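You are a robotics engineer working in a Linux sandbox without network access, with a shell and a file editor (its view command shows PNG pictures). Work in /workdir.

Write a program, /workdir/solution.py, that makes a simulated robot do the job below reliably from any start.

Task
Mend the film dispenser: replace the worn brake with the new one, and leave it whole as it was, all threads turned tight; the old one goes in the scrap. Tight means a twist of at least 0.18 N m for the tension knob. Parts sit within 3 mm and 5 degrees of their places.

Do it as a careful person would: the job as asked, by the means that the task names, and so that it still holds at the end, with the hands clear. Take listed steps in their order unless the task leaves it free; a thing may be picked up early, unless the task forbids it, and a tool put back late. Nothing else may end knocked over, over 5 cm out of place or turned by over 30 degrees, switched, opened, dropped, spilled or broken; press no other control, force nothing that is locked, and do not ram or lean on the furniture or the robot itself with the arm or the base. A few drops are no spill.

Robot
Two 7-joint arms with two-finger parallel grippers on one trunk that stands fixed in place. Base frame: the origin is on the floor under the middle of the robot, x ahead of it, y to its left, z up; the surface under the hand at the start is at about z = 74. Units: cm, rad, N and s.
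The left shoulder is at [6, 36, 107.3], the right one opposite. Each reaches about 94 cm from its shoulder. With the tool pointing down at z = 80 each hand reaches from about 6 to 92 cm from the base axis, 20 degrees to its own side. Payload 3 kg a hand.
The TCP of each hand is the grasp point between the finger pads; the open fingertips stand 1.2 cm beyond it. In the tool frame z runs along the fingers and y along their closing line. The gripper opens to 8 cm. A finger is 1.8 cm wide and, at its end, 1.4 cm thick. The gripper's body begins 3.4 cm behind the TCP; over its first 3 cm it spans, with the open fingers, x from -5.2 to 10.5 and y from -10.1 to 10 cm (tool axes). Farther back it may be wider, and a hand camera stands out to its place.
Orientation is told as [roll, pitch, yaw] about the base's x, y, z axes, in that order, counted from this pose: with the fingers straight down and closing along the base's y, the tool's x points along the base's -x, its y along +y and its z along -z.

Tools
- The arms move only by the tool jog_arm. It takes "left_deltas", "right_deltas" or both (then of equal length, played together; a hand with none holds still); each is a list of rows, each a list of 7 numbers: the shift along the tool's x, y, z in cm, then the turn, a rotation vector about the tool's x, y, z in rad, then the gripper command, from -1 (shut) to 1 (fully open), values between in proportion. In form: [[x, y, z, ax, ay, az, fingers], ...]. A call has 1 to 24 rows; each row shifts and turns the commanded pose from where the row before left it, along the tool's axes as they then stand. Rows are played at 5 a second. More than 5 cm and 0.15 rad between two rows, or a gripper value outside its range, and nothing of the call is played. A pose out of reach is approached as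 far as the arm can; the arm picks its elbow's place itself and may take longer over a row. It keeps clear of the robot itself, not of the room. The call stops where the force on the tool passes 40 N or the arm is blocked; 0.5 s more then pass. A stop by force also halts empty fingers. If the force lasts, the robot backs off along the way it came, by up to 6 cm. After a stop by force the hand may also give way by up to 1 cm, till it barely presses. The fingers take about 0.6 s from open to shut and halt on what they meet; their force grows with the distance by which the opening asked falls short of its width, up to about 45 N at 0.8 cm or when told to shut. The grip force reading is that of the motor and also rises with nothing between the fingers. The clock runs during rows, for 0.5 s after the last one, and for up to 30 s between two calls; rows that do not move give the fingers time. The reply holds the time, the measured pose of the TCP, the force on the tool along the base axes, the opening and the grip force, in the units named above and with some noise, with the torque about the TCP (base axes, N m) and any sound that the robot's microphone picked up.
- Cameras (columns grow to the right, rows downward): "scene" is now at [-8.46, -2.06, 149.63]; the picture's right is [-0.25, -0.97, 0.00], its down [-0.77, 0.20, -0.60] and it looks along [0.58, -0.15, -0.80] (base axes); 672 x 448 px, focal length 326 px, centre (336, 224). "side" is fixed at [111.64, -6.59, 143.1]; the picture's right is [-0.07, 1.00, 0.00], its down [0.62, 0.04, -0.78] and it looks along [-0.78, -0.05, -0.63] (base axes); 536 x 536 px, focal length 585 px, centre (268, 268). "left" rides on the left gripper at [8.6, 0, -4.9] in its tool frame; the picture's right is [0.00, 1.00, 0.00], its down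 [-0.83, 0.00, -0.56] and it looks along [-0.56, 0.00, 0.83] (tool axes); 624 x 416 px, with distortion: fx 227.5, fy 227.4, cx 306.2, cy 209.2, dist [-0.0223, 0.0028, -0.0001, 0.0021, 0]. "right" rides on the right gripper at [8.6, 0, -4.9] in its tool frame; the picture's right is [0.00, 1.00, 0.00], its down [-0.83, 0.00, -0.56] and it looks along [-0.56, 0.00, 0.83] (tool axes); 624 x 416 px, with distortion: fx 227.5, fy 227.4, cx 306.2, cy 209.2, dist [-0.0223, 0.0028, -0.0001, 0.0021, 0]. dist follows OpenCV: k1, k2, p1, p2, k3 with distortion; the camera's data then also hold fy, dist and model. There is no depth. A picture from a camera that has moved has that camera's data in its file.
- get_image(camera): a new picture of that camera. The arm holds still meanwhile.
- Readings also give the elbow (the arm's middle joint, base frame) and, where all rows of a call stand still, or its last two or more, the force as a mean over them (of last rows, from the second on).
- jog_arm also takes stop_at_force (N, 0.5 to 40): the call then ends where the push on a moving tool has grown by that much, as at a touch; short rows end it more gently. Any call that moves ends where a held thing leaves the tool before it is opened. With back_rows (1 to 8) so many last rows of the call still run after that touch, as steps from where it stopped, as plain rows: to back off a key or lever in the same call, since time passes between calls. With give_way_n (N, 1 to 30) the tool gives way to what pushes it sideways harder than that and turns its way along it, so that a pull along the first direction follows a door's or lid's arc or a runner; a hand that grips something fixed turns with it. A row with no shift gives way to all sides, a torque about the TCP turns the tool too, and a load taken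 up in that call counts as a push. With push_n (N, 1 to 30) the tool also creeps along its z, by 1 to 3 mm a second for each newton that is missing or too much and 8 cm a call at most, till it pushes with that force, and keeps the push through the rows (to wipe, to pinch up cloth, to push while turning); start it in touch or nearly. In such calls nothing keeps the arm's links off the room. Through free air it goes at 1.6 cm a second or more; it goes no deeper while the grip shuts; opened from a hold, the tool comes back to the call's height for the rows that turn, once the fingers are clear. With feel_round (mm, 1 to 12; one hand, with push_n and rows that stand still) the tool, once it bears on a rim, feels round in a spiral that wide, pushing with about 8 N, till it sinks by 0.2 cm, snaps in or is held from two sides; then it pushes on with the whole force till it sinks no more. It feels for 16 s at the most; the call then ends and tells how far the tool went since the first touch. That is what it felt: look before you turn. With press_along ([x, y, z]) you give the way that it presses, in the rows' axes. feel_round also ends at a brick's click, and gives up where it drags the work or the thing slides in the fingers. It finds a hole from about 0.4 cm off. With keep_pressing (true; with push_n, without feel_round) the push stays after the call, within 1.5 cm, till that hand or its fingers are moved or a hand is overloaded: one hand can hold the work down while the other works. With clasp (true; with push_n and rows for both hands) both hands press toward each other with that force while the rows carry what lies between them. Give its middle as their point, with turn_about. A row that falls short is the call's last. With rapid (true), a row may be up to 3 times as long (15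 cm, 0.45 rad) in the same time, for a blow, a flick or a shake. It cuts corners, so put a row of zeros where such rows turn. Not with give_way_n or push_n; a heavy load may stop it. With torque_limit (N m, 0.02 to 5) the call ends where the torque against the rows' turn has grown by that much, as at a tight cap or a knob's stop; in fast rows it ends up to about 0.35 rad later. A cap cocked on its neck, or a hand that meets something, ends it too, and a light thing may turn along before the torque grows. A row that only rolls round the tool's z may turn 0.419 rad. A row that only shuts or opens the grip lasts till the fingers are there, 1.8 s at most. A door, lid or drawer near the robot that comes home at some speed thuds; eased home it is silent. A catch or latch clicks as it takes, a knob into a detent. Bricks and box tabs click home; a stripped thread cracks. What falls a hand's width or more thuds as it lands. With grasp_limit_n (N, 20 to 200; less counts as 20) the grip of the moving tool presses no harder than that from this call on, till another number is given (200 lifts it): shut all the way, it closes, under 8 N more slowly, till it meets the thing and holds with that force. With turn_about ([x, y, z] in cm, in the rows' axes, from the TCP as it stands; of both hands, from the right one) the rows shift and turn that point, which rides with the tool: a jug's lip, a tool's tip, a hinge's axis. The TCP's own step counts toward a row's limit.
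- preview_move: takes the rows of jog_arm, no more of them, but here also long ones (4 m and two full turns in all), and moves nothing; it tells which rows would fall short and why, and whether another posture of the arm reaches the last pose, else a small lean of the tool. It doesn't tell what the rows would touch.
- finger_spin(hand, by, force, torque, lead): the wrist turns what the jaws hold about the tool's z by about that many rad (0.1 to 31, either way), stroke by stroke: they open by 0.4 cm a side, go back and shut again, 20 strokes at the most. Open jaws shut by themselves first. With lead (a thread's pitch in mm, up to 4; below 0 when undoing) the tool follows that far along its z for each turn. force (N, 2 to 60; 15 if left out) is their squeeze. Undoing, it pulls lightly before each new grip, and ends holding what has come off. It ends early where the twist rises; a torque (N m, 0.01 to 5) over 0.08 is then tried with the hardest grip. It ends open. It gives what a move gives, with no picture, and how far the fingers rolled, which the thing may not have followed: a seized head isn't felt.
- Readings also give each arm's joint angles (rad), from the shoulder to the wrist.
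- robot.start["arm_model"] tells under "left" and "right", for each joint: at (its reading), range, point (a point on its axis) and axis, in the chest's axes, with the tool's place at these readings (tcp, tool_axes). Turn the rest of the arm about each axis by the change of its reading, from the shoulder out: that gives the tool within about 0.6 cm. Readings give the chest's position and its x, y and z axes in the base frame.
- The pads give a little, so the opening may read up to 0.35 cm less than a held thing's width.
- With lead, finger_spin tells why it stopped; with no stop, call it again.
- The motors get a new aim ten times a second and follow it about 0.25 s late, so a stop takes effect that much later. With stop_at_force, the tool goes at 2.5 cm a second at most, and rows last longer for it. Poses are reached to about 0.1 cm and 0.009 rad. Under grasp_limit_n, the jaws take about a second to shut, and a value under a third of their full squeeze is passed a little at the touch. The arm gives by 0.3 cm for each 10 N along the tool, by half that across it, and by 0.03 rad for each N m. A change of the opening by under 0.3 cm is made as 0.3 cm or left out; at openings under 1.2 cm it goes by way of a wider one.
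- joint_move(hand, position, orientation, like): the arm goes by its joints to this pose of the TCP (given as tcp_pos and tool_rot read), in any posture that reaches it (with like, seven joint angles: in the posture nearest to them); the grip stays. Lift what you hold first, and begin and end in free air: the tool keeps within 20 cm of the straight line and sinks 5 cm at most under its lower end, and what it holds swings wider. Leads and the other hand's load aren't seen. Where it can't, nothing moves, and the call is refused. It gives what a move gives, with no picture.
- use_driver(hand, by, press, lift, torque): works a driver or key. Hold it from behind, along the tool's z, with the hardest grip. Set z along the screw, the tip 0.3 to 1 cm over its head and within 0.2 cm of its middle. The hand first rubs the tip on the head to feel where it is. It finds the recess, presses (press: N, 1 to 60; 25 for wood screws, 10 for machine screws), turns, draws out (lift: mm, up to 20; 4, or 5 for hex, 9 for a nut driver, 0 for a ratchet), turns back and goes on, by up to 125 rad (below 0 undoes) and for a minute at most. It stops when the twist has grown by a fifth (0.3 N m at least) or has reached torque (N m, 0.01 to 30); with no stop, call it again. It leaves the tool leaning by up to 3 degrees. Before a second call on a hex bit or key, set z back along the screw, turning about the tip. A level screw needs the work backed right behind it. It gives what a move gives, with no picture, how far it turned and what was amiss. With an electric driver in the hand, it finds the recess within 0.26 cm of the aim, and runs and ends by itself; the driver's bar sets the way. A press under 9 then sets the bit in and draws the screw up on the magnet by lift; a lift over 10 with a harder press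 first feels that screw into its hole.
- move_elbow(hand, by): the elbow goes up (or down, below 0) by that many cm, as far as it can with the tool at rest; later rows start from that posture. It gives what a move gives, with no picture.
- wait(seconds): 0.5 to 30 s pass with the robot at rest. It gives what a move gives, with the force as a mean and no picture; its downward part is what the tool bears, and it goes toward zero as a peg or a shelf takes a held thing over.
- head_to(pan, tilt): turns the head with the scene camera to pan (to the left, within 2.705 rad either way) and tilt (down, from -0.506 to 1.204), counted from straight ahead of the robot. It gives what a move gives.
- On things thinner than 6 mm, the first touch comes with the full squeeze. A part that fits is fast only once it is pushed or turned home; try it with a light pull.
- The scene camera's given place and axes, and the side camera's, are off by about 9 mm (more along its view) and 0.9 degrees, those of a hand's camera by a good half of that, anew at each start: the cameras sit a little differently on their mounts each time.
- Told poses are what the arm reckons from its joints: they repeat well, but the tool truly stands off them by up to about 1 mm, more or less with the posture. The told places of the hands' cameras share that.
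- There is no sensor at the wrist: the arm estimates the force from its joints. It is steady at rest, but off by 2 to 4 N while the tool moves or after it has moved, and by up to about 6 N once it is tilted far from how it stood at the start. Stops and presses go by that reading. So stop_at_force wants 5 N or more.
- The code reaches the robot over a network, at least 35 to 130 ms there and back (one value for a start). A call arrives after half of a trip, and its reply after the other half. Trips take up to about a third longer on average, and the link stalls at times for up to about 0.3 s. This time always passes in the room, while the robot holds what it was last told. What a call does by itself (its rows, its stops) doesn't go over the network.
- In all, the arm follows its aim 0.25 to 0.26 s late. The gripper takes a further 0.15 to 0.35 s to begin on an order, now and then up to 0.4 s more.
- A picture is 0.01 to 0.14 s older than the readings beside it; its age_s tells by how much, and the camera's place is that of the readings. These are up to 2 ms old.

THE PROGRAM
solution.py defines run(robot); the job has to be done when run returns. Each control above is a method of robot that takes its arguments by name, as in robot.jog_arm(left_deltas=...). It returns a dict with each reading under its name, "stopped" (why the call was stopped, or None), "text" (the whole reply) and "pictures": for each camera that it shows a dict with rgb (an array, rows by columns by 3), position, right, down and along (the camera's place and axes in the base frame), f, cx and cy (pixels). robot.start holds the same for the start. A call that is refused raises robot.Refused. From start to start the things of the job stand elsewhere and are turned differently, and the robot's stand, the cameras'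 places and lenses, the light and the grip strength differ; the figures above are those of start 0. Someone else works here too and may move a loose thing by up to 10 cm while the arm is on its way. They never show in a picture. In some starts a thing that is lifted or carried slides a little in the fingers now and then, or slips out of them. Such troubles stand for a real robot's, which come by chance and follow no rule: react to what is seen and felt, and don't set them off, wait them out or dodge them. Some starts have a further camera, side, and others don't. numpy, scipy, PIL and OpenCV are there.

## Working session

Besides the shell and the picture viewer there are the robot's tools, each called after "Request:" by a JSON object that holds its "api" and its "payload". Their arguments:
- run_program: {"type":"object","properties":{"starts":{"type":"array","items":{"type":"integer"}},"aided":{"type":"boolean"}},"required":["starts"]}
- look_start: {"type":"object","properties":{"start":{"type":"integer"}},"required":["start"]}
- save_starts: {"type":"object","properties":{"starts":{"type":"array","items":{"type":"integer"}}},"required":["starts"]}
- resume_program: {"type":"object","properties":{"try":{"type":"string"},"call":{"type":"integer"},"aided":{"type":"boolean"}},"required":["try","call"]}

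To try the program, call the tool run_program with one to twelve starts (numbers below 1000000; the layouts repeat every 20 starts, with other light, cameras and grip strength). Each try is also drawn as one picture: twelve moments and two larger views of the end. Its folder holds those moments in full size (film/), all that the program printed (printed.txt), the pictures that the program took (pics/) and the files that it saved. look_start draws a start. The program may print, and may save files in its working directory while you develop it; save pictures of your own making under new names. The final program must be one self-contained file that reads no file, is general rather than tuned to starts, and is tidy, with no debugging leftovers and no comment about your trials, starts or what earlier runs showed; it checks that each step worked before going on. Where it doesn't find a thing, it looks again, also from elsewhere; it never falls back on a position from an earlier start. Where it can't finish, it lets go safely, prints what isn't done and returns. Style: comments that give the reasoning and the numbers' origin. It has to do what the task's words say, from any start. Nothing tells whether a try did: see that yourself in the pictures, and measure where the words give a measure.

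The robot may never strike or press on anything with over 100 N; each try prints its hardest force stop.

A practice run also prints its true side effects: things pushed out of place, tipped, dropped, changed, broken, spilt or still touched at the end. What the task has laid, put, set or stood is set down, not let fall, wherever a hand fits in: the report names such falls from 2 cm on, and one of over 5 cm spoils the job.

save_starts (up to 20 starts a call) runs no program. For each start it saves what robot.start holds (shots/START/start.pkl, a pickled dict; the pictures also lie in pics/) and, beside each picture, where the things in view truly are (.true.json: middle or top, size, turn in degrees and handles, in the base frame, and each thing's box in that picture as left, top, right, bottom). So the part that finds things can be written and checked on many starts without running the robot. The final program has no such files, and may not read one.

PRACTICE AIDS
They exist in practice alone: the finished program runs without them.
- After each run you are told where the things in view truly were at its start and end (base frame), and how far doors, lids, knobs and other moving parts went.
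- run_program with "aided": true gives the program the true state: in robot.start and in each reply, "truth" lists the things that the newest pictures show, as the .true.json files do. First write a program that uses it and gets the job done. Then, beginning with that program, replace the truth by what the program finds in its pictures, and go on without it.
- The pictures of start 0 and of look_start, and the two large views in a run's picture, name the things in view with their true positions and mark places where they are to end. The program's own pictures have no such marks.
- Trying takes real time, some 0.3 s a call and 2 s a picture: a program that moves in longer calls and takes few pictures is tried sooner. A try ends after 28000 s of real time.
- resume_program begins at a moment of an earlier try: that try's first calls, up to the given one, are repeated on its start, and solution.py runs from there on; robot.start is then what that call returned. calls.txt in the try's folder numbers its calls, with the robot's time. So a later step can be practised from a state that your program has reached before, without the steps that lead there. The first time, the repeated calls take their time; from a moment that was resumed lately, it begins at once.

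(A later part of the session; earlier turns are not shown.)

```bash
cd /workdir && ls && wc -l src/*.py && cat build.sh && cat src/a_base.py src/b_parts.py
```

```text
__pycache__
body.py
build.sh
chk2.py
chk3.py
chk4.py
chk5.py
chk_yaw.py
dv.py
e1.py
e2.py
e3.py
e4.py
e5.py
ed.py
kin_t.py
lib0.py
lib1.py
mapshow.py
mapshow2.py
mont.py
pics
runs
shots
solution.py
src
src_old
start0
summ.py
t.py
t2.py
v
   64 src/a_base.py
  156 src/b_parts.py
  228 src/c_view.py
   96 src/d_map.py
  127 src/e_hand.py
  136 src/f_plan.py
  772 src/g_job.py
   93 src/z_dev.py
 1672 total
#!/bin/bash
cd /workdir; if [ "$1" = final ]; then cat src/[a-g]_*.py > solution.py; else cat src/[a-g]_*.py src/z_dev.py > solution.py; fi; python3 -m py_compile solution.py && wc -l solution.py
"""Mend the film dispenser: swap its worn brake for the new one.

The dispenser is a round stand with a threaded rod. On the rod sit, from below, the brake, the
film roll with the top hub in it, and the tension knob. The right hand unscrews the knob, stands
knob and roll on the table, sets the worn brake in the scrap tray, and builds the stack up again
on the new brake.

Parts are found by fitting their known outlines to the pictures of the hand's camera. The job
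runs as a loop that always does the step which the state of things calls for, so a part that was
moved, has slid or has fallen only adds steps: it is looked for, stood up and taken again.

Units are cm, rad and N; places are in the base frame unless a name or comment says otherwise.
"""
import cv2
import numpy as np
from scipy import ndimage
from scipy.spatial.transform import Rotation

TABLE = 74.0                                # height of the table's top, as given
UP = np.array([0.0, 0.0, 1.0])
FINGERS_DOWN = np.diag([-1.0, 1.0, -1.0])   # the tool's axes at roll = pitch = yaw = 0


class Trouble(Exception):
    """A step did not work."""


class Dropped(Trouble):
    """The part has left the fingers."""


class Unreachable(Trouble):
    """The arm can take none of the poses that would do."""


def unit(v):
    return v / np.maximum(np.linalg.norm(v, axis=-1, keepdims=True), 1e-9)


def apart(a, b):
    """The distance between places, seen from above."""
    return np.linalg.norm((a - b)[..., :2], axis=-1)


def level(angle):
    """The level unit vector(s) that point at this angle from the base's x."""
    return np.stack([np.cos(angle), np.sin(angle), np.zeros_like(angle)], -1)


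def circle(count):
    return level(np.arange(count) * 2 * np.pi / count)


def grid(steps):
    """Level shifts: all pairs of these steps along x and y."""
    return np.stack(np.meshgrid(steps, steps, [0], indexing='ij'), -1).reshape(-1, 3)


def turn(rotvec):
    return cv2.Rodrigues(np.asarray(rotvec, float))[0]


def tool_axes(angles):
    return Rotation.from_euler('xyz', angles).as_matrix() @ FINGERS_DOWN


# ---------------------------------------------------------------- the parts

class Kind:
    """A kind of part, as a pile of cylinders (radius, foot, top) with its underside at 0.

    lying is the angle of its axis from upright when it lies on its side, lobes the share by
    which a six-lobed rim strays from its circle, blur how well its outline is defined (cm).
    """

    def __init__(self, name, colour, cylinders, lying=np.pi / 2, lobes=0.0, blur=0.1):
        self.name, self.colour, self.lying, self.lobes, self.blur = name, colour, lying, lobes, blur
        self.cylinders = np.array(cylinders, float)
        self.radius = self.cylinders[:, 0].max()
        self.height = self.cylinders[:, 2].max()

    def width_at(self, height):
        """What the fingers close on at this height; their tips reach 1.2 cm beyond the TCP."""
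        radius, foot, top = self.cylinders.T
        return 2 * radius[(foot < height + 1.2) & (top > height - 1.2)].max()


# The sizes are those of this make of dispenser. A brake is a flange with a chamfered boss on it
# (under the new one's flange is a dark pad, 3 mm thick), the hub the same the other way up. On
# its side either rests on both rims, which slants its axis by about 27 degrees.
DISC = Kind('stand', 'blue', [(6.82, 0.2, 0.85)])
ROD = Kind('rod', None, [(0.5, 0.85, 15.3)])
WORN = Kind('worn brake', 'brown', [(2.7, 0, 1.2), (1.8, 1.2, 2.9), (1.55, 2.9, 3.2)], lying=2.04)
NEW = Kind('new brake', 'orange', [(2.7, 0.3, 1.2), (1.8, 1.2, 2.9), (1.55, 2.9, 3.2)], lying=2.04)
ROLL = Kind('film roll', 'green', [(2.9, 0, 10)])
HUB = Kind('top hub', 'white', [(1.55, 0, 0.3), (1.8, 0.3, 2), (2.7, 2, 3.2)], lying=1.1)
KNOB = Kind('tension knob', 'black', [(1.5, 0, 0.8), (2.19, 0.8, 2.4)], lobes=0.045)
TRAY = Kind('scrap tray', 'grey', [(7.5, 0, 2.8)], blur=0.35)
FINGER = Kind('finger', None, [(1.25, -1.0, 1.3), (1.6, -3.5, -1.0)])

SEAT = {DISC: 0, ROD: 0, WORN: 1.6, NEW: 1.6, ROLL: 2.8, HUB: 10.8, KNOB: 14.0}   # over the table
THREAD = 0.9        # the knob stands this much over its seat where its thread begins
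LEAD = 0.15         # the rod's thread is M10 x 1.5
TRAY_FLOOR = 0.4


class Body:
    """A part with a pose: the middle of its underside, and its axes (z is its own axis)."""

    def __init__(self, kind, foot, axes=np.eye(3)):
        self.kind, self.foot, self.axes = kind, np.array(foot, float), axes

    @property
    def axis(self):
        return self.axes[:, 2]

    @property
    def middle(self):
        return self.at(self.kind.height / 2)

    @property
    def lowest(self):
        radius, foot, top = self.kind.cylinders.T
        rims = np.minimum(foot * self.axis[2], top * self.axis[2]) - radius * np.hypot(*self.axis[:2])
        return self.foot[2] + min(rims.min(), 0)

    def at(self, height):
        return self.foot + height * self.axis

    def moved(self, shift, rotation=np.eye(3), pivot=0.0):
        return type(self)(self.kind, pivot + rotation @ (self.foot - pivot) + shift, rotation @ self.axes)

    def seen_from(self, pos, axes):
        """The same body in the frame of a tool with this place and these axes."""
        return self.moved(-pos).moved(0, axes.T)

    def reversed(self):
        return self.moved(0, turn(np.pi * self.axes[:, 0]), self.middle)

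    def resting_on(self, spot):
        return self.moved(spot - [*self.middle[:2], self.lowest])

    def gap_to(self, points):
        """How far the points lie outside the footprint."""
        spine = self.at(np.linspace(0, self.kind.height, 5)[:, None])
        return apart(points[..., None, :], spine).min(-1) - self.kind.radius

    def depth(self, eye, rays):
        """How far each unit ray from the eye goes till it meets this body (inf: never)."""
        radius, foot, top = self.kind.cylinders.T
        o, d = (eye - self.foot) @ self.axes, rays @ self.axes
        a = (d[:, :2] ** 2).sum(1)[:, None] + 1e-12
        b = (d[:, :2] @ o[:2])[:, None]
        root = b * b - a * (o[:2] @ o[:2] - radius ** 2)
        half = np.sqrt(np.maximum(root, 0))
        caps = (np.array([foot, top])[:, None] - o[2]) / (d[:, 2:] + 1e-12)
        near = np.maximum((-b - half) / a, caps.min(0))
        far = np.minimum((-b + half) / a, caps.max(0))
        return np.where((root > 0) & (near < far) & (near > 0), near, np.inf).min(1)

    def contour(self, eye):
        """Points on the rims and on the flanks' outlines: on the plain cylinders, on the lobed
        shape, and 1 mm within the body; and the outline's direction at each."""
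        o = (eye - self.foot) @ self.axes
        rim = np.linspace(0, 2 * np.pi, 60, endpoint=False)
        rows = []
        for r, foot, top in self.kind.cylinders:
            rows += [np.c_[rim, np.tile([r, z, inward], (60, 1))] for z, inward in ((foot, 1), (top, -1))]
            if np.hypot(*o[:2]) > r and not self.kind.lobes:
                for side in (-1, 1):
                    angle = np.arctan2(o[1], o[0]) + side * np.arccos(r / np.hypot(*o[:2]))
                    rows += [[[angle, r, z, 0]] for z in np.arange(foot + 0.2, top - 0.1, 0.3)]
        angle, r, z, inward = np.vstack(rows).T[:, :, None]
        out = level(angle[:, 0])
        plain = out * r + z * UP
        lobed = plain + out * r * self.kind.lobes * np.cos(6 * angle) * (r == self.kind.radius)
        inner = plain + 0.1 * (inward * UP - out)
        tangent = np.where(inward != 0, np.cross(UP, out), UP)
        return (*(p @ self.axes.T + self.foot for p in (plain, lobed, inner)), tangent @ self.axes.T)


class Tray(Body):
    """The scrap tray: an open box with a 3 mm rim and rounded corners, which the outline skips."""
    HALF = np.array([4.8, 6.3])

    def gap_to(self, points):
        return (abs((points - self.foot) @ self.axes[:, :2]) - self.HALF).max(-1)

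    def depth(self, eye, rays):
        o, d = (eye - self.foot) @ self.axes, rays @ self.axes
        walls = (np.array([[*-self.HALF, 0], [*self.HALF, self.kind.height]])[:, None] - o) / (d + 1e-12)
        near, far = walls.min(0).max(1), walls.max(0).min(1)
        return np.where((near < far) & (near > 0), near, np.inf)

    def contour(self, eye):
        out = np.repeat(circle(4), 24, 0)
        tangent = np.cross(UP, out)
        along, top = np.tile(np.linspace(-0.8, 0.8, 12), 8)[:, None], np.arange(96)[:, None] // 12 % 2
        plain = (out + along * tangent) * [*self.HALF, 0] + top * self.kind.height * UP
        inner = plain - 0.1 * out + (0.1 - 0.2 * top) * UP
        return (*(p @ self.axes.T + self.foot for p in (plain, plain, inner)), tangent @ self.axes.T)


def stack(foot, kinds):
    """The stand at this place with these parts in their seats."""
    return [Body(kind, foot + SEAT[kind] * UP) for kind in (DISC, ROD, *kinds)]


def hub_in(roll):
    return Body(HUB, roll.at(SEAT[HUB] - SEAT[ROLL]), roll.axes)


def ways_to_rest(kind, spot):
    """A part on this spot: upright, upside down, and on its side in twelve directions."""
    headings = np.arange(12) * np.pi / 6
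    if kind is TRAY:
        return [Tray(TRAY, spot, turn(UP * heading / 2)) for heading in headings]
    upright = Body(kind, spot)
    lying = [upright.moved(0, turn(UP * heading) @ turn([0, kind.lying, 0])) for heading in headings]
    return [body.resting_on(spot) for body in (upright, upright.reversed(), *lying)]
```

```bash
cd /workdir && cat src/c_view.py
```

```text
# ---------------------------------------------------------------- pictures

# The parts' colours as log(red / green) and log(blue / green), against the picture's median:
# such ratios stay the same under any brightness or colour cast.
CHROMA = {'blue': (-0.26, 0.32), 'green': (-0.36, -0.17), 'orange': (0.58, -0.58), 'brown': (0.3, -0.17)}
# Colourless parts are told by how much darker than the table they are at least, in log brightness.
DARKER = {'black': 0.4, 'grey': 0.35, 'white': -0.2}
# The mix of log red, green and blue that falls on the way out of a part of each colour.
TINT = {'blue': (-1, 0, 1), 'orange': (1, 0, -1), 'brown': (1, 0, -1), 'green': (-0.7, 1, -0.3),
        'white': (1, 0, 0), 'black': (-0.3, -0.3, -0.4), 'grey': (-0.3, -0.3, -0.4)}


class View:
    """A picture with its camera. mount is how far the camera sits off its told place: a shift
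    and a rotation vector in its own axes."""

    def __init__(self, picture, mount=np.zeros(6), fingers=()):
        self.rgb = cv2.GaussianBlur(np.float32(picture['rgb']), (0, 0), 0.7)
        self.told_axes = np.column_stack([picture[k] for k in ('right', 'down', 'along')])
        self.told_eye = np.array(picture['position'], float)
        self.focal = np.array([picture['f'], picture.get('fy', picture['f'])])
        self.centre = np.array([picture['cx'], picture['cy']])
        self.dist = np.array(picture.get('dist', np.zeros(5)), float)
        self.fingers = list(fingers)
        logs = np.log(self.rgb + 8)     # the 8 keeps the grain of dark pixels out of the ratios
        self.light = logs.mean(2)
        self.chroma = logs[..., ::2] - logs[..., 1:2]
        self.chroma -= np.median(self.chroma[::4, ::4].reshape(-1, 2), 0)
        self.likeness = {}
        self.remount(mount)

    def remount(self, mount):
        self.mount = mount
        self.eye = self.told_eye + self.told_axes @ mount[:3]
        self.axes = self.told_axes @ turn(mount[3:])

    def scale(self, point):
        """Pixels for each cm at this point."""
        return self.focal[0] / np.linalg.norm(point - self.eye)

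    def project(self, points):
        """The pixels of points, by OpenCV's lens model; those behind the camera land far outside."""
        local = (points - self.eye) @ self.axes
        x, y = np.moveaxis(np.clip(local[..., :2] / np.maximum(local[..., 2:], 1e-3), -3, 3), -1, 0)
        k1, k2, p1, p2, k3 = self.dist
        rr = np.minimum(x * x + y * y, 4)
        gain = 1 + rr * (k1 + rr * (k2 + rr * k3))
        bent = np.stack([x * gain + 2 * p1 * x * y + p2 * (rr + 2 * x * x),
                         y * gain + p1 * (rr + 2 * y * y) + 2 * p2 * x * y], -1)
        return np.where(local[..., 2:] > 0.5, bent * self.focal + self.centre, -1e3)

    def inside(self, pixels, margin=2):
        return ((pixels > margin) & (pixels < np.array(self.rgb.shape[1::-1]) - 1 - margin)).all(-1)

    @staticmethod
    def sample(image, pixels):
        flat = np.float32(pixels.reshape(-1, 2))
        rows = np.resize(flat, (len(flat) // 1000 + 1, 1000, 2))    # remap limits its side lengths
        values = cv2.remap(image, rows, None, cv2.INTER_LINEAR).reshape(-1, *image.shape[2:])
        return values[:len(flat)].reshape(pixels.shape[:-1] + image.shape[2:])

    def first_hit(self, points, bodies):
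        """Which of the bodies shows in the direction of each point (-1: none), and how far off."""
        rays = unit(points - self.eye)
        depths = np.array([b.depth(self.eye, rays) for b in [*bodies, *self.fingers]])
        return np.where(np.isfinite(depths.min(0)), depths.argmin(0), -1), depths.min(0)

    def outline(self, index, bodies):
        """The visible outline of one of the bodies: its points, with their outward normals in the
        picture and in space. A point is on it if the body shows just within it and not beyond."""
        plain, points, inner, tangent = bodies[index].contour(self.eye)
        out = unit(np.cross(tangent, plain - self.eye))
        out *= np.sign(((plain - inner) * out).sum(1))[:, None]
        within = self.first_hit(plain - 0.02 * out, bodies)[0]
        beyond, depth = self.first_hit(plain + 0.04 * out, bodies)
        pixels = self.project(points)
        keep = ((within == index) & (beyond != index) & self.inside(pixels, 8)
                & (depth > np.linalg.norm(plain - self.eye, axis=1) - 0.3))
        normal = unit(self.project(points + 0.02 * tangent) - pixels)[:, ::-1] * [1, -1]
        normal *= np.sign(((self.project(points + 0.02 * out) - pixels) * normal).sum(1))[:, None]
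        return points[keep], normal[keep], out[keep]

    def like(self, colour):
        """Two maps: one that steps up by about 1 into this colour, one that rules other colours out."""
        if colour not in self.likeness:
            if colour in CHROMA:
                # Half the colour's strength is enough; its hue may be off by some 25 degrees.
                c = np.array(CHROMA[colour])
                along, across = self.chroma @ c / (c @ c), self.chroma @ (c[::-1] * [1, -1]) / (c @ c)
                like = np.clip(4 * along - 1, 0, 1) * np.clip(3 - 5 * abs(across) / np.maximum(along, 0.1), 0, 1)
                maps = like, np.ones_like(like)
            else:
                tinted = np.linalg.norm(self.chroma, axis=2)
                maps = -self.light / DARKER[colour], np.clip(3.5 - tinted / 0.06, 0, 1)
            self.likeness[colour] = np.float32(np.dstack(maps))
        return self.likeness[colour]

    def contrast(self, body, others=(), shifts=np.zeros((1, 3))):
        """For each shift of the body: its colour just inside its outline, less that just outside."""
        points, _, out = self.outline(0, [body, *others])
        if len(points) < 20:
            return np.zeros(len(shifts))
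        gap = max(0.45, 2.5 / self.scale(body.foot))    # wider than the blur and the search's steps
        inner, outer = (self.project(points + side * gap * out + shifts[:, None]) for side in (-1, 1))
        like = self.like(body.kind.colour)
        within, beyond = self.sample(like, inner), self.sample(like, outer)
        return (np.clip(within - beyond, -1, 1)[..., 0] * within[..., 1] * self.inside(outer)).mean(1)

    def edges(self, points, normals, colour, reach):
        """Along each normal, the nearest clear step out of this colour: its pixel and its weight."""
        steps = np.arange(-reach - 1, reach + 1.1, 0.5)
        pixels = self.project(points)
        lines = pixels[:, None] + steps[:, None] * normals[:, None]
        sideways = normals[:, None, ::-1] * [1, -1]
        rgb = sum(self.sample(self.rgb, lines + k * sideways) for k in (-1, 0, 1)) / 3
        # Grain grows with the root of the brightness; in these units it stays under about 0.4.
        slope = np.linalg.norm(rgb[:, 2:] - rgb[:, :-2], axis=2) / np.sqrt(rgb[:, 1:-1].mean(2) + 10)
        tint = np.log(rgb + 8) @ TINT[colour]
        slope *= tint[:, 2:] < tint[:, :-2]
        peak = (slope[:, 1:-1] >= slope[:, :-2]) & (slope[:, 1:-1] >= slope[:, 2:])
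        score = peak * np.sqrt(slope[:, 1:-1]) * np.exp(-0.5 * (steps[2:-2] / reach) ** 2)
        k, i = score.argmax(1), np.arange(len(points))
        a, b, c = slope[i, k], slope[i, k + 1], slope[i, k + 2]
        offset = steps[k + 2] + 0.25 * np.clip((a - c) / np.minimum(a - 2 * b + c, -1e-6), -1, 1)
        return pixels + offset[:, None] * normals, np.clip(b - 0.4, 0, 1) * peak[i, k]


def fit(views, bodies, shift, tilt=(0, 0, 0), axes=np.eye(3), mount=np.zeros(6), others=(), reaches=(3, 2, 2)):
    """Move the bodies, as one, till their outlines lie on the edges in the views.

    shift and tilt (along and about axes) and mount tell how far off each number may be; 0 holds it
    fixed. Each round looks for edges within its reach (pixels) and takes robust Gauss-Newton steps.
    Returns the moved bodies, and the share of their outline that has met an edge.
    """
    spread = np.r_[shift, tilt, mount].astype(float)
    free = np.flatnonzero(spread)
    pivot, mounted = bodies[0].middle, views[0].mount

    def apply(x):
        for view in views:
            view.remount(mounted + x[6:])
        return axes @ x[:3], turn(axes @ x[3:6])

    def misses(x):
        move, rotation = apply(x)
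        return np.concatenate([((view.project(points @ rotation.T + pivot + move) - seen) * normals).sum(1)
                               for view, points, normals, seen, _ in matches])

    x = np.zeros(12)
    for reach in reaches:
        move, rotation = apply(x)
        placed = [b.moved(move, rotation, pivot) for b in bodies]
        matches = []
        for view in views:
            for index, body in enumerate(placed):
                points, normals, _ = view.outline(index, [*placed, *others])
                if body.kind.colour and len(points):
                    matches.append((view, (points - pivot - move) @ rotation, normals,
                                    *view.edges(points, normals, body.kind.colour, reach)))
        if not matches:
            apply(0 * x)
            return bodies, 0.0
        clear = np.concatenate([m[4] for m in matches])
        slopes = np.column_stack([misses(x + 1e-3 * spread * np.eye(12)[i]) for i in free])
        slopes = (slopes - misses(x)[:, None]) / 1e-3
        for _ in range(4):
            miss = misses(x)
            weight = clear / (1 + (miss / (0.3 * reach)) ** 2) / 2
            x[free] -= spread[free] * np.linalg.solve(slopes.T @ (slopes * weight[:, None]) + np.eye(len(free)),
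                                                      slopes.T @ (weight * miss) + x[free] / spread[free])
    met = np.exp(-2 * (misses(x) / reaches[-1]) ** 2) * (clear > 0)
    return [b.moved(*apply(x), pivot) for b in bodies], float(met.mean())


def spun(views, knob, others=()):
    """The knob turned about its own axis so that its six lobes lie as in the views."""
    turned = [Body(KNOB, knob.foot, knob.axes @ turn(UP * a)) for a in np.radians(range(0, 60, 6))]
    return max(turned, key=lambda b: fit(views, [b], [0.1] * 3, others=others, reaches=(3, 2))[1])


def slide_of(view, part):
    """How far a held part has slid along its axis, by the dark spot of its bore (radius 0.5)."""
    slides = np.arange(-1.5, 1.5, 0.05)
    tops = part.at(part.kind.height + slides[:, None, None])
    bore, rim = (view.sample(view.light, view.project(tops + r * circle(12) @ part.axes.T)).mean(1) for r in (0.35, 0.7))
    return slides[np.argmax(rim - bore)]


def refine(views, body, shift, tilt, others):
    """Fit a part that is known to within 6 mm. Its score (0 to 1) is how much of its outline
    meets an edge, times how well its colour stands out."""
    kind = body.kind
    reaches = np.maximum(np.maximum([0.6, 0.4, 0.2, 0.1], kind.blur) * views[0].scale(body.foot), 2).round()
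    (body,), quality = fit(views, [body], shift, tilt, others=others, reaches=reaches)
    if kind is KNOB:
        (body,), quality = fit(views, [spun(views, body, others)], shift, tilt, others=others, reaches=reaches[2:])
    return body, quality * np.mean([view.contrast(body, others)[0] for view in views])


def search(view, poses, radius, others=(), count=3):
    """The places within radius where a part, in one of these poses, stands out best.

    An outline keeps its shape over a few cm, so it is worked out once for each tile of 6 cm and
    tried there in steps of 5 mm. Tiles that are all of one colour are skipped.
    """
    kind, fine = poses[0].kind, grid(np.arange(-2.75, 3, 0.5))
    found = []
    for tile in grid(6.0 * np.arange(-round(radius / 6), round(radius / 6) + 1)):
        around = view.project(poses[0].middle + tile + fine * (1 + kind.radius / 3))
        if np.linalg.norm(tile) < radius + 3 and view.sample(view.like(kind.colour), around)[:, 0].std() > 0.1:
            for pose in poses:
                scores = view.contrast(pose.moved(tile), others, fine)
                found.append((pose.moved(tile + fine[scores.argmax()]), scores.max()))
    best = []
    for body, score in sorted(found, key=lambda f: -f[1]):
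        if score > 0.25 and len(best) < count and all(apart(body.middle, b.middle) > 3 for b, _ in best):
            best.append((body, score))
    return best


def locate(view, poses, radius, others=(), slack=0.05):
    """The best fitting part at the first of these poses or near any of them, with its score. One
    view tells no height, so that is held to within slack. Only what isn't round from above may turn."""
    turning = 0.1 * (poses[0].kind is TRAY or abs(poses[0].axis[2]) < 0.9)
    guesses = [poses[0]] + [body for body, _ in search(view, poses, radius, others)]
    return max((refine([view], body, (1, 1, slack), (0, 0, turning), others) for body in guesses), key=lambda r: r[1])
```

```bash
cd /workdir && cat src/d_map.py src/e_hand.py src/f_plan.py
```

```text
# ---------------------------------------------------------------- everything else on the table

LINK = 5.3      # the radius of the wrist's and the forearm's links


class Ground:
    """How high unknown things may stand round the dispenser, in cells of 1 cm.

    It begins as full, up to 30 cm, and each picture carves away what it shows to be free.
    """
    LEVELS = np.array([0, 1, 2, 3, 4, 5, 6, 8, 10, 12, 15, 18, 22, 26, 30], float)
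    SPAN = 55

    def __init__(self, middle):
        side = 2 * self.SPAN + 1
        self.middle = middle
        self.cells = middle + grid(np.arange(side) - self.SPAN).reshape(side, side, 3)
        self.height = np.full((side, side), self.LEVELS[-1])
        self.votes = np.zeros((side, side))     # how often a cell was seen bare

    def bare_pixels(self, view, bodies):
        """The pixels that show the table's top: smooth, of the grey that surrounds the stand (give
        or take a soft shadow), and joined to those surroundings."""
        ring = self.middle + np.vstack([radius * circle(60) for radius in (9, 12, 15)])
        ring = view.project(ring[view.first_hit(ring, bodies)[0] < 0])
        ring = ring[view.inside(ring)]
        chroma, light = cv2.GaussianBlur(view.chroma, (0, 0), 1.5), cv2.GaussianBlur(view.light, (0, 0), 0.8)
        if len(ring) < 30:
            return np.zeros(light.shape, np.uint8)
        grey, bright = np.median(view.sample(chroma, ring), 0), np.median(view.sample(light, ring))
        plain = ((np.linalg.norm(chroma - grey, axis=2) < 0.04) & (np.hypot(*np.gradient(light)) < 0.035)
                 & (light > bright - 0.45) & (light < bright + 0.35))
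        plain = cv2.morphologyEx(np.uint8(plain), cv2.MORPH_OPEN, np.ones((3, 3)))
        for body in [*bodies, *view.fingers]:
            corners = view.project(body.contour(view.eye)[0])
            if (corners > -999).all():
                cv2.fillConvexPoly(plain, cv2.convexHull(np.int32(corners)), 0)
        labels = cv2.connectedComponents(plain, connectivity=4)[1]
        hits = np.bincount(labels[tuple(np.int32(ring[:, ::-1].T))], minlength=labels.max() + 1)
        hits[0] = 0
        return cv2.morphologyEx(np.uint8(hits[labels] >= 4), cv2.MORPH_CLOSE, np.ones((3, 3)))

    def carve(self, view, bodies):
        """A ray that reaches the bare table has met nothing on its way. Rays flatter than 20
        degrees don't count, for a wall or a page can look like the table."""
        points = self.cells + self.LEVELS[:, None, None, None] * UP
        bare = np.float32(self.bare_pixels(view, bodies))
        free = (view.sample(bare, view.project(points)) > 0.9) & (unit(view.eye - points)[..., 2] > 0.34)
        self.height = np.minimum(self.height, np.where(free, self.LEVELS[:, None, None], np.inf).min(0))
        self.votes += free[0]

    def clear(self, body):
        """Forget what stood where this body is: from now on it is known by itself."""
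        self.height[body.gap_to(self.cells) < 2] = 0

    def index(self, points):
        cell = np.clip(np.rint(points - self.middle)[..., :2] + self.SPAN, 0, 2 * self.SPAN)
        return tuple(np.moveaxis(cell.astype(int), -1, 0))

    def height_at(self, point):
        return self.height[self.index(point)]

    def room(self, bodies):
        """How far each cell is from the nearest thing or the table's edge."""
        gaps = [body.gap_to(self.cells) for body in bodies]
        return np.min([ndimage.distance_transform_edt(self.height == 0), *gaps], 0)

    def obstacles(self, bodies, wary):
        """The likely height of each cell with these bodies on the table, widened by a cell.

        The slanting rays leave a roof over every flat thing, which rises by about 1.3 cm for each
        cm inward; unless wary, it is taken off, down to 3 cm. On the robot's side of the table is
        only air.
        """
        inward = 0 if wary else ndimage.distance_transform_edt(self.height > 0)
        height = np.maximum(self.height - 1.3 * inward, np.minimum(self.height, 3))
        table = np.zeros(height.shape, np.uint8)
        cv2.fillConvexPoly(table, cv2.convexHull(np.int32(np.argwhere(self.votes >= 2)[:, ::-1])), 1)
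        height[(table == 0) & (self.cells[..., 0] < self.middle[0])] = 0
        for body in bodies:
            tall = (body.contour(self.middle)[0] - self.middle)[:, 2].max()
            height = np.maximum(height, tall * (body.gap_to(self.cells) < 0.7))
        return ndimage.maximum_filter(height, footprint=ndimage.generate_binary_structure(2, 1))

    def clash(self, bodies, shapes, wary):
        """For each shape of the arm: how deep it lies in the table or in obstacles (plus 5 mm),
        summed over its points. A ball stands for a wide surface, and counts threefold."""
        height = self.obstacles(bodies, wary)
        height += 0.5 * (height > 0)
        off = apart(grid(np.arange(-5, 6)), 0).reshape(11, 11)
        rolled = ndimage.grey_dilation(height, footprint=off < LINK, structure=np.sqrt(abs(LINK ** 2 - off ** 2)))
        cells, ball = self.index(shapes[..., :3]), shapes[..., 3] > 0
        depth = np.where(ball, rolled[cells], height[cells]) + self.middle[2] - shapes[..., 2]
        return (np.clip(depth, 0, 4) * (1 + 2 * ball)).sum(-1)


# ---------------------------------------------------------------- the arm

class Hand:
    """One arm. A pose is (position, [roll, pitch, yaw]). The hand keeps the commanded pose, from
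    which jog_arm's rows count; its yaw is not wrapped, so that it tells how the wrist is wound."""

    def __init__(self, robot, side):
        self.robot, self.side, self.readings = robot, side, {}
        self.opening = 8.0
        self.least_width = 0.0      # while a part is held: at a smaller opening, it is gone
        self.note(robot.start)
        self.follow()

    def note(self, reply):
        self.readings.update(reply)
        self.at = np.array(self.readings[self.side + '_tcp_pos'], float)
        self.axes = tool_axes(self.readings[self.side + '_tool_rot'])
        self.twist = self.readings[self.side + '_wrist_torque'][2]
        self.width = self.readings[self.side + '_gripper_width']

    def call(self, name, **arguments):
        try:
            reply = getattr(self.robot, name)(**arguments)
        except self.robot.Refused as refusal:
            raise Trouble('%s was refused: %s' % (name, refusal))
        self.note(reply)
        if self.least_width and (self.width < self.least_width or 'left the tool' in str(reply.get('stopped'))):
            self.least_width = 0.0
            self.follow()
            raise Dropped('the part slipped out of the fingers')
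        return reply

    def follow(self):
        """Take the measured pose for the commanded one, as the robot does after a stop. The joints
        whose axes stand more or less upright tell the yaw to about 1 rad, and so its winding."""
        angles = np.array(self.readings[self.side + '_tool_rot'], float)
        wound = np.dot(self.readings[self.side + '_joint angles'], [1, 0, 1, 0, -0.5, 0, -1])
        angles[2] += 2 * np.pi * np.round((wound - angles[2]) / (2 * np.pi))
        self.pos, self.angles = self.at.copy(), angles

    def poses(self, way, step, twist):
        """The way (a list of poses) from the commanded pose on, in steps no longer than these."""
        poses = [(self.pos, self.angles)]
        for pos, angles in way:
            pos0, angles0 = poses[-1]
            length = max(np.linalg.norm(pos - pos0) / step, np.linalg.norm(angles - angles0) / twist)
            count = int(np.ceil(length - 1e-3))
            poses += [(pos0 + (pos - pos0) * k / count, angles0 + (angles - angles0) * k / count)
                      for k in range(1, count + 1)]
        return poses

    def rows(self, poses):
        fingers = float(np.clip(self.opening / 4 - 1, -1, 1))
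        rows = []
        for (pos0, angles0), (pos, angles) in zip(poses, poses[1:]):
            axes = tool_axes(angles0)
            rotation = Rotation.from_matrix(axes.T @ tool_axes(angles)).as_rotvec()
            rows.append([*map(float, (pos - pos0) @ axes), *map(float, rotation), fingers])
        return rows

    def play(self, poses, **options):
        """Jog through the poses, 24 rows to a call. Returns why the arm was stopped, or None."""
        rows = self.rows(poses)
        for first in range(0, len(rows), 24):
            reply = self.call('jog_arm', **{self.side + '_deltas': rows[first:first + 24]}, **options)
            if reply['stopped']:
                return reply['stopped']
        self.pos, self.angles = poses[-1]
        return None

    def can_follow(self, way):
        rows = self.rows(self.poses(way, 25, 0.6))[:24]
        return not rows or 'fall short' not in self.call('preview_move', **{self.side + '_deltas': rows})['text']

    def move(self, way, step=4.5, twist=0.35, opening=None):
        """Go along the way through free air, after setting the opening if one is given."""
        poses = self.poses(way, step, twist)
        if opening is not None:
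            self.opening = opening
            poses.insert(0, poses[0])   # a row that stands still lasts till the fingers are there
        stopped = self.play(poses, rapid=twist > 0.15)
        # Press and pull bend the arm by a few mm; more than 1.2 cm or 0.1 rad is a miss.
        if stopped or np.linalg.norm(self.at - self.pos) > 1.2 or np.trace(self.axes.T @ tool_axes(self.angles)) < 2.99:
            self.follow()
            raise Trouble('the arm did not reach its pose (%s)' % (stopped or 'out of reach'))

    def settle(self, pos, angles):
        """Go to a pose close by, counting from the measured one, till it is within 0.8 mm."""
        for _ in range(3):
            self.follow()
            self.move([(pos, angles)], 1.5, 0.08)
            if np.linalg.norm(self.at - pos) < 0.08:
                break

    def rise(self, by):
        self.move([(self.pos + by * UP, self.angles)], 2.5, 0.1)

    def feel(self, height, limit, slack):
        """Go straight up or down to this height of the TCP, unless the push grows by limit.
        True if the hand came within slack of it; from just before there it goes at half speed.

        The force is only an estimate, and a part rubs on the rod, so after an early stop the hand
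        tries again as long as that gets it any further.
        """
        while True:
            left = abs(height - self.at[2])
            end = np.array([*self.pos[:2], height])
            slow = end + np.clip(self.pos - end, -slack - 0.7, slack + 0.7)
            poses = self.poses([(slow, self.angles)], 0.5, 0.1)
            poses += [(pos, self.angles) for pos in np.linspace(slow, end, int(4 * abs(slow - end)[2]) + 2)[1:]]
            if not self.play(poses, stop_at_force=limit):
                return abs(height - self.at[2]) < slack + 0.3
            self.pos = np.array([*end[:2], self.at[2]])
            if not slack < abs(height - self.at[2]) < left - 0.3:
                return abs(height - self.at[2]) <= slack

    def raise_elbow(self):
        """The arm picks its elbow's place itself, but the plans count on the highest one."""
        highest = posture((self.at, self.angles))[0]
        if np.linalg.norm(self.readings[self.side + '_elbow'] - highest) > 6:
            self.call('move_elbow', hand=self.side, by=highest[2] - self.readings[self.side + '_elbow'][2] + 1)

    def grip(self, opening):
        self.least_width = 0.0
        self.move([], twist=0.1, opening=opening)


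# ---------------------------------------------------------------- grips and poses

SHOULDER = np.array([6.0, -36.0, 107.3])    # the right one, as given
UPPER_ARM, FOREARM = 32.7, 39.3             # from the arm model


def grip_of(kind, height, pitch=0.0, ahead=0.0):
    """An upright part in the tool's frame, with the TCP this high above its underside."""
    return Body(kind, [-ahead, 0, -height]).seen_from(0 * UP, tool_axes([0, pitch, 0]))


# Knob, hub and roll are taken from above: the knob with the fingertips 5 mm over the hub, the hub
# with them just over the roll, the roll as deep as the rod's tip lets the palm come. A brake sits
# 10 cm under the rod's tip, so it is taken by its boss from the side. There the pitch has little
# play: with more the gripper's body meets the table, with less the camera meets the rod's tip.
GRIP = {KNOB: grip_of(KNOB, 1.75), HUB: grip_of(HUB, 3.35), ROLL: grip_of(ROLL, 9.5),
        WORN: grip_of(WORN, 3.0, 1.13, 0.7), NEW: grip_of(NEW, 3.0, 1.13, 0.7)}


def width_of(grip):
    return grip.kind.width_at(-grip.foot @ grip.axis)


def hand_points(opening):
    """Points on the outside of the hand, in the tool's frame, after the gripper's given sizes."""
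    fingers = [(x, side * (opening / 2 + out), z) for x in (-0.9, 0.9) for side in (-1, 1)
               for out, z in ((0, 1.2), (1.4, 1.2), (2.2, -1.5))]
    palm = [(side * x, y, z) for y in np.linspace(-10, 10, 9) for side in (-1, 1)
            for x, z in ((2, -3.5), (3, -7), (3, -10.5), (3, -14))]
    plug = [(-5.2, y, z) for y in (-1.5, 0, 1.5) for z in (-4.5, -6.5, -8.4)]
    camera = [(x, y, z) for y in (-2, 2) for x, z in ((5, -7), (7.5, -6), (10.5, -4.2), (11.5, -6))]
    return np.array(fingers + palm + plug + camera, float)


def posture(pose):
    """With the elbow as high as it can be: elbow, wrist, the forearm's axis and the wrist's hinge.

    By the arm model, the hinge lies 21 cm behind the TCP and 8.8 cm off the tool's axis, and the
    forearm's axis passes over the elbow's joint, by 0.21 rad as seen from the wrist.
    """
    along = tool_axes(pose[1])[:, 2]
    wrist = flange = pose[0] - 21 * along
    for _ in range(3):
        reach, toward = np.linalg.norm(wrist - SHOULDER), unit(wrist - SHOULDER)
        foot = min((UPPER_ARM ** 2 - FOREARM ** 2 + reach ** 2) / (2 * reach), UPPER_ARM)
        upward = unit(UP - toward * toward[2])
        elbow = SHOULDER + foot * toward + np.sqrt(max(UPPER_ARM ** 2 - foot ** 2, 0)) * upward
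        back = turn(0.21 * np.cross(upward, toward)) @ unit(elbow - wrist)
        hinge = unit(np.cross(along, back))
        wrist = flange + 8.8 * np.cross(hinge, along)
    return elbow, wrist, back, hinge


def arm_shape(pose, points):
    """These points of the tool's frame, then wrist and forearm as balls: rows of x, y, z, radius.

    The forearm holds the hinge by a cheek on one side, which stands out 13 cm.
    """
    axes = tool_axes(pose[1])
    _, wrist, back, hinge = posture(pose)
    balls = [pose[0] - behind * axes[:, 2] for behind in (14, 18, 22, 25)]
    balls += [wrist + up * back + out * hinge
              for up, out in ((0, -1), (0, 4), (0, 8.5), (5, 7.5), (10, 6.5), (15, 4), (20, 1), (25, 0))]
    return np.c_[np.vstack([points @ axes.T + pose[0], balls]), [0] * len(points) + [LINK] * len(balls)]


def hangs_down(pitch):
    """How far the hand reaches below its TCP at this pitch."""
    return -(hand_points(8) @ tool_axes([0, pitch, 0])[2]).min()


def upright_pitch(grip):
    x, _, z = FINGERS_DOWN @ grip.axis
    return -np.arctan2(x, z)


def pose_for(grip, spot, yaw, pitch=None):
    """The pose that rests a part, held like this, on the spot: upright, unless a pitch is given."""
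    angles = np.array([0, upright_pitch(grip) if pitch is None else pitch, yaw])
    part = grip.moved(0, tool_axes(angles))
    return spot - [*part.middle[:2], part.lowest], angles


def parking_pitch(grip):
    """The pitch that sets a held part down as upright as it can with the hand off the table."""
    for pitch in np.linspace(np.clip(upright_pitch(grip), -0.6, 1.6), 0, 25):
        if pose_for(grip, 0 * UP, 0, pitch)[0][2] > hangs_down(pitch) + 0.1:
            break
    return pitch


def bearing(point):
    return np.arctan2(point[1] - SHOULDER[1], point[0] - SHOULDER[0])


def yaws_at(point):
    return bearing(point) + np.radians(np.arange(-175, 200, 7.5))


def strain(pose):
    """0 for a pose that the right arm takes with ease, about 1 near a limit.

    With the fingers down, the last joint's range lets the yaw go from 2.08 under to 3.65 over the
    bearing, and elbow and reach keep the wrist between 33 and 78 cm from the shoulder. A slanting
    hand has its wrist lower, and a narrower range.
    """
    pos, (_, pitch, yaw) = pose
    twist = yaw - bearing(pos)
    wrist = apart(pos - 21 * tool_axes(pose[1])[:, 2], SHOULDER)
    if pitch < 0.4:
        return max(0, -1.2 - twist, twist - 2.7) / 0.7 + max(0, 38 - wrist) / 7 + max(0, wrist - 74) / 4
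    return max(0, abs(twist) - 2.6) / 0.35 + max(0, 44 - wrist) / 14 + max(0, wrist - 66) / 7


def grasps(part, table):
    """Poses that take a part however it lies, and how far from upright each lets it be set down.

    The fingers close level and across its axis, near the end that is to be the top (on a part that
    is upside down: near the one that is). Pitching the hand then turns the part by up to 1.7 rad.
    """
    point = part.at(part.kind.height * (0.88 if part.axis[2] > -0.8 else 0.12))
    yaws = yaws_at(point)
    if abs(part.axis[2]) < 0.9:
        headings = np.arctan2(part.axis[1], part.axis[0]) + np.pi * np.arange(-2, 3)
        yaws = headings[(headings > yaws[0] - 0.1) & (headings < yaws[-1])]
    poses, tilts = [], []
    for pitch in np.arange(-0.6, 1.15, 0.1):
        # The pads are 1.8 cm wide: they still hold if the table keeps the TCP 6 mm higher.
        higher = max(0, table + 0.2 + hangs_down(pitch) - point[2])
        for yaw in yaws[::1 + len(yaws) // 20] if higher < 0.6 else ():
            poses.append((point + higher * UP, np.array([0, pitch, yaw])))
            grip = part.seen_from(poses[-1][0], tool_axes(poses[-1][1]))
            tilts.append(abs(upright_pitch(grip) - parking_pitch(grip)))
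    return poses, np.array(tilts)
```

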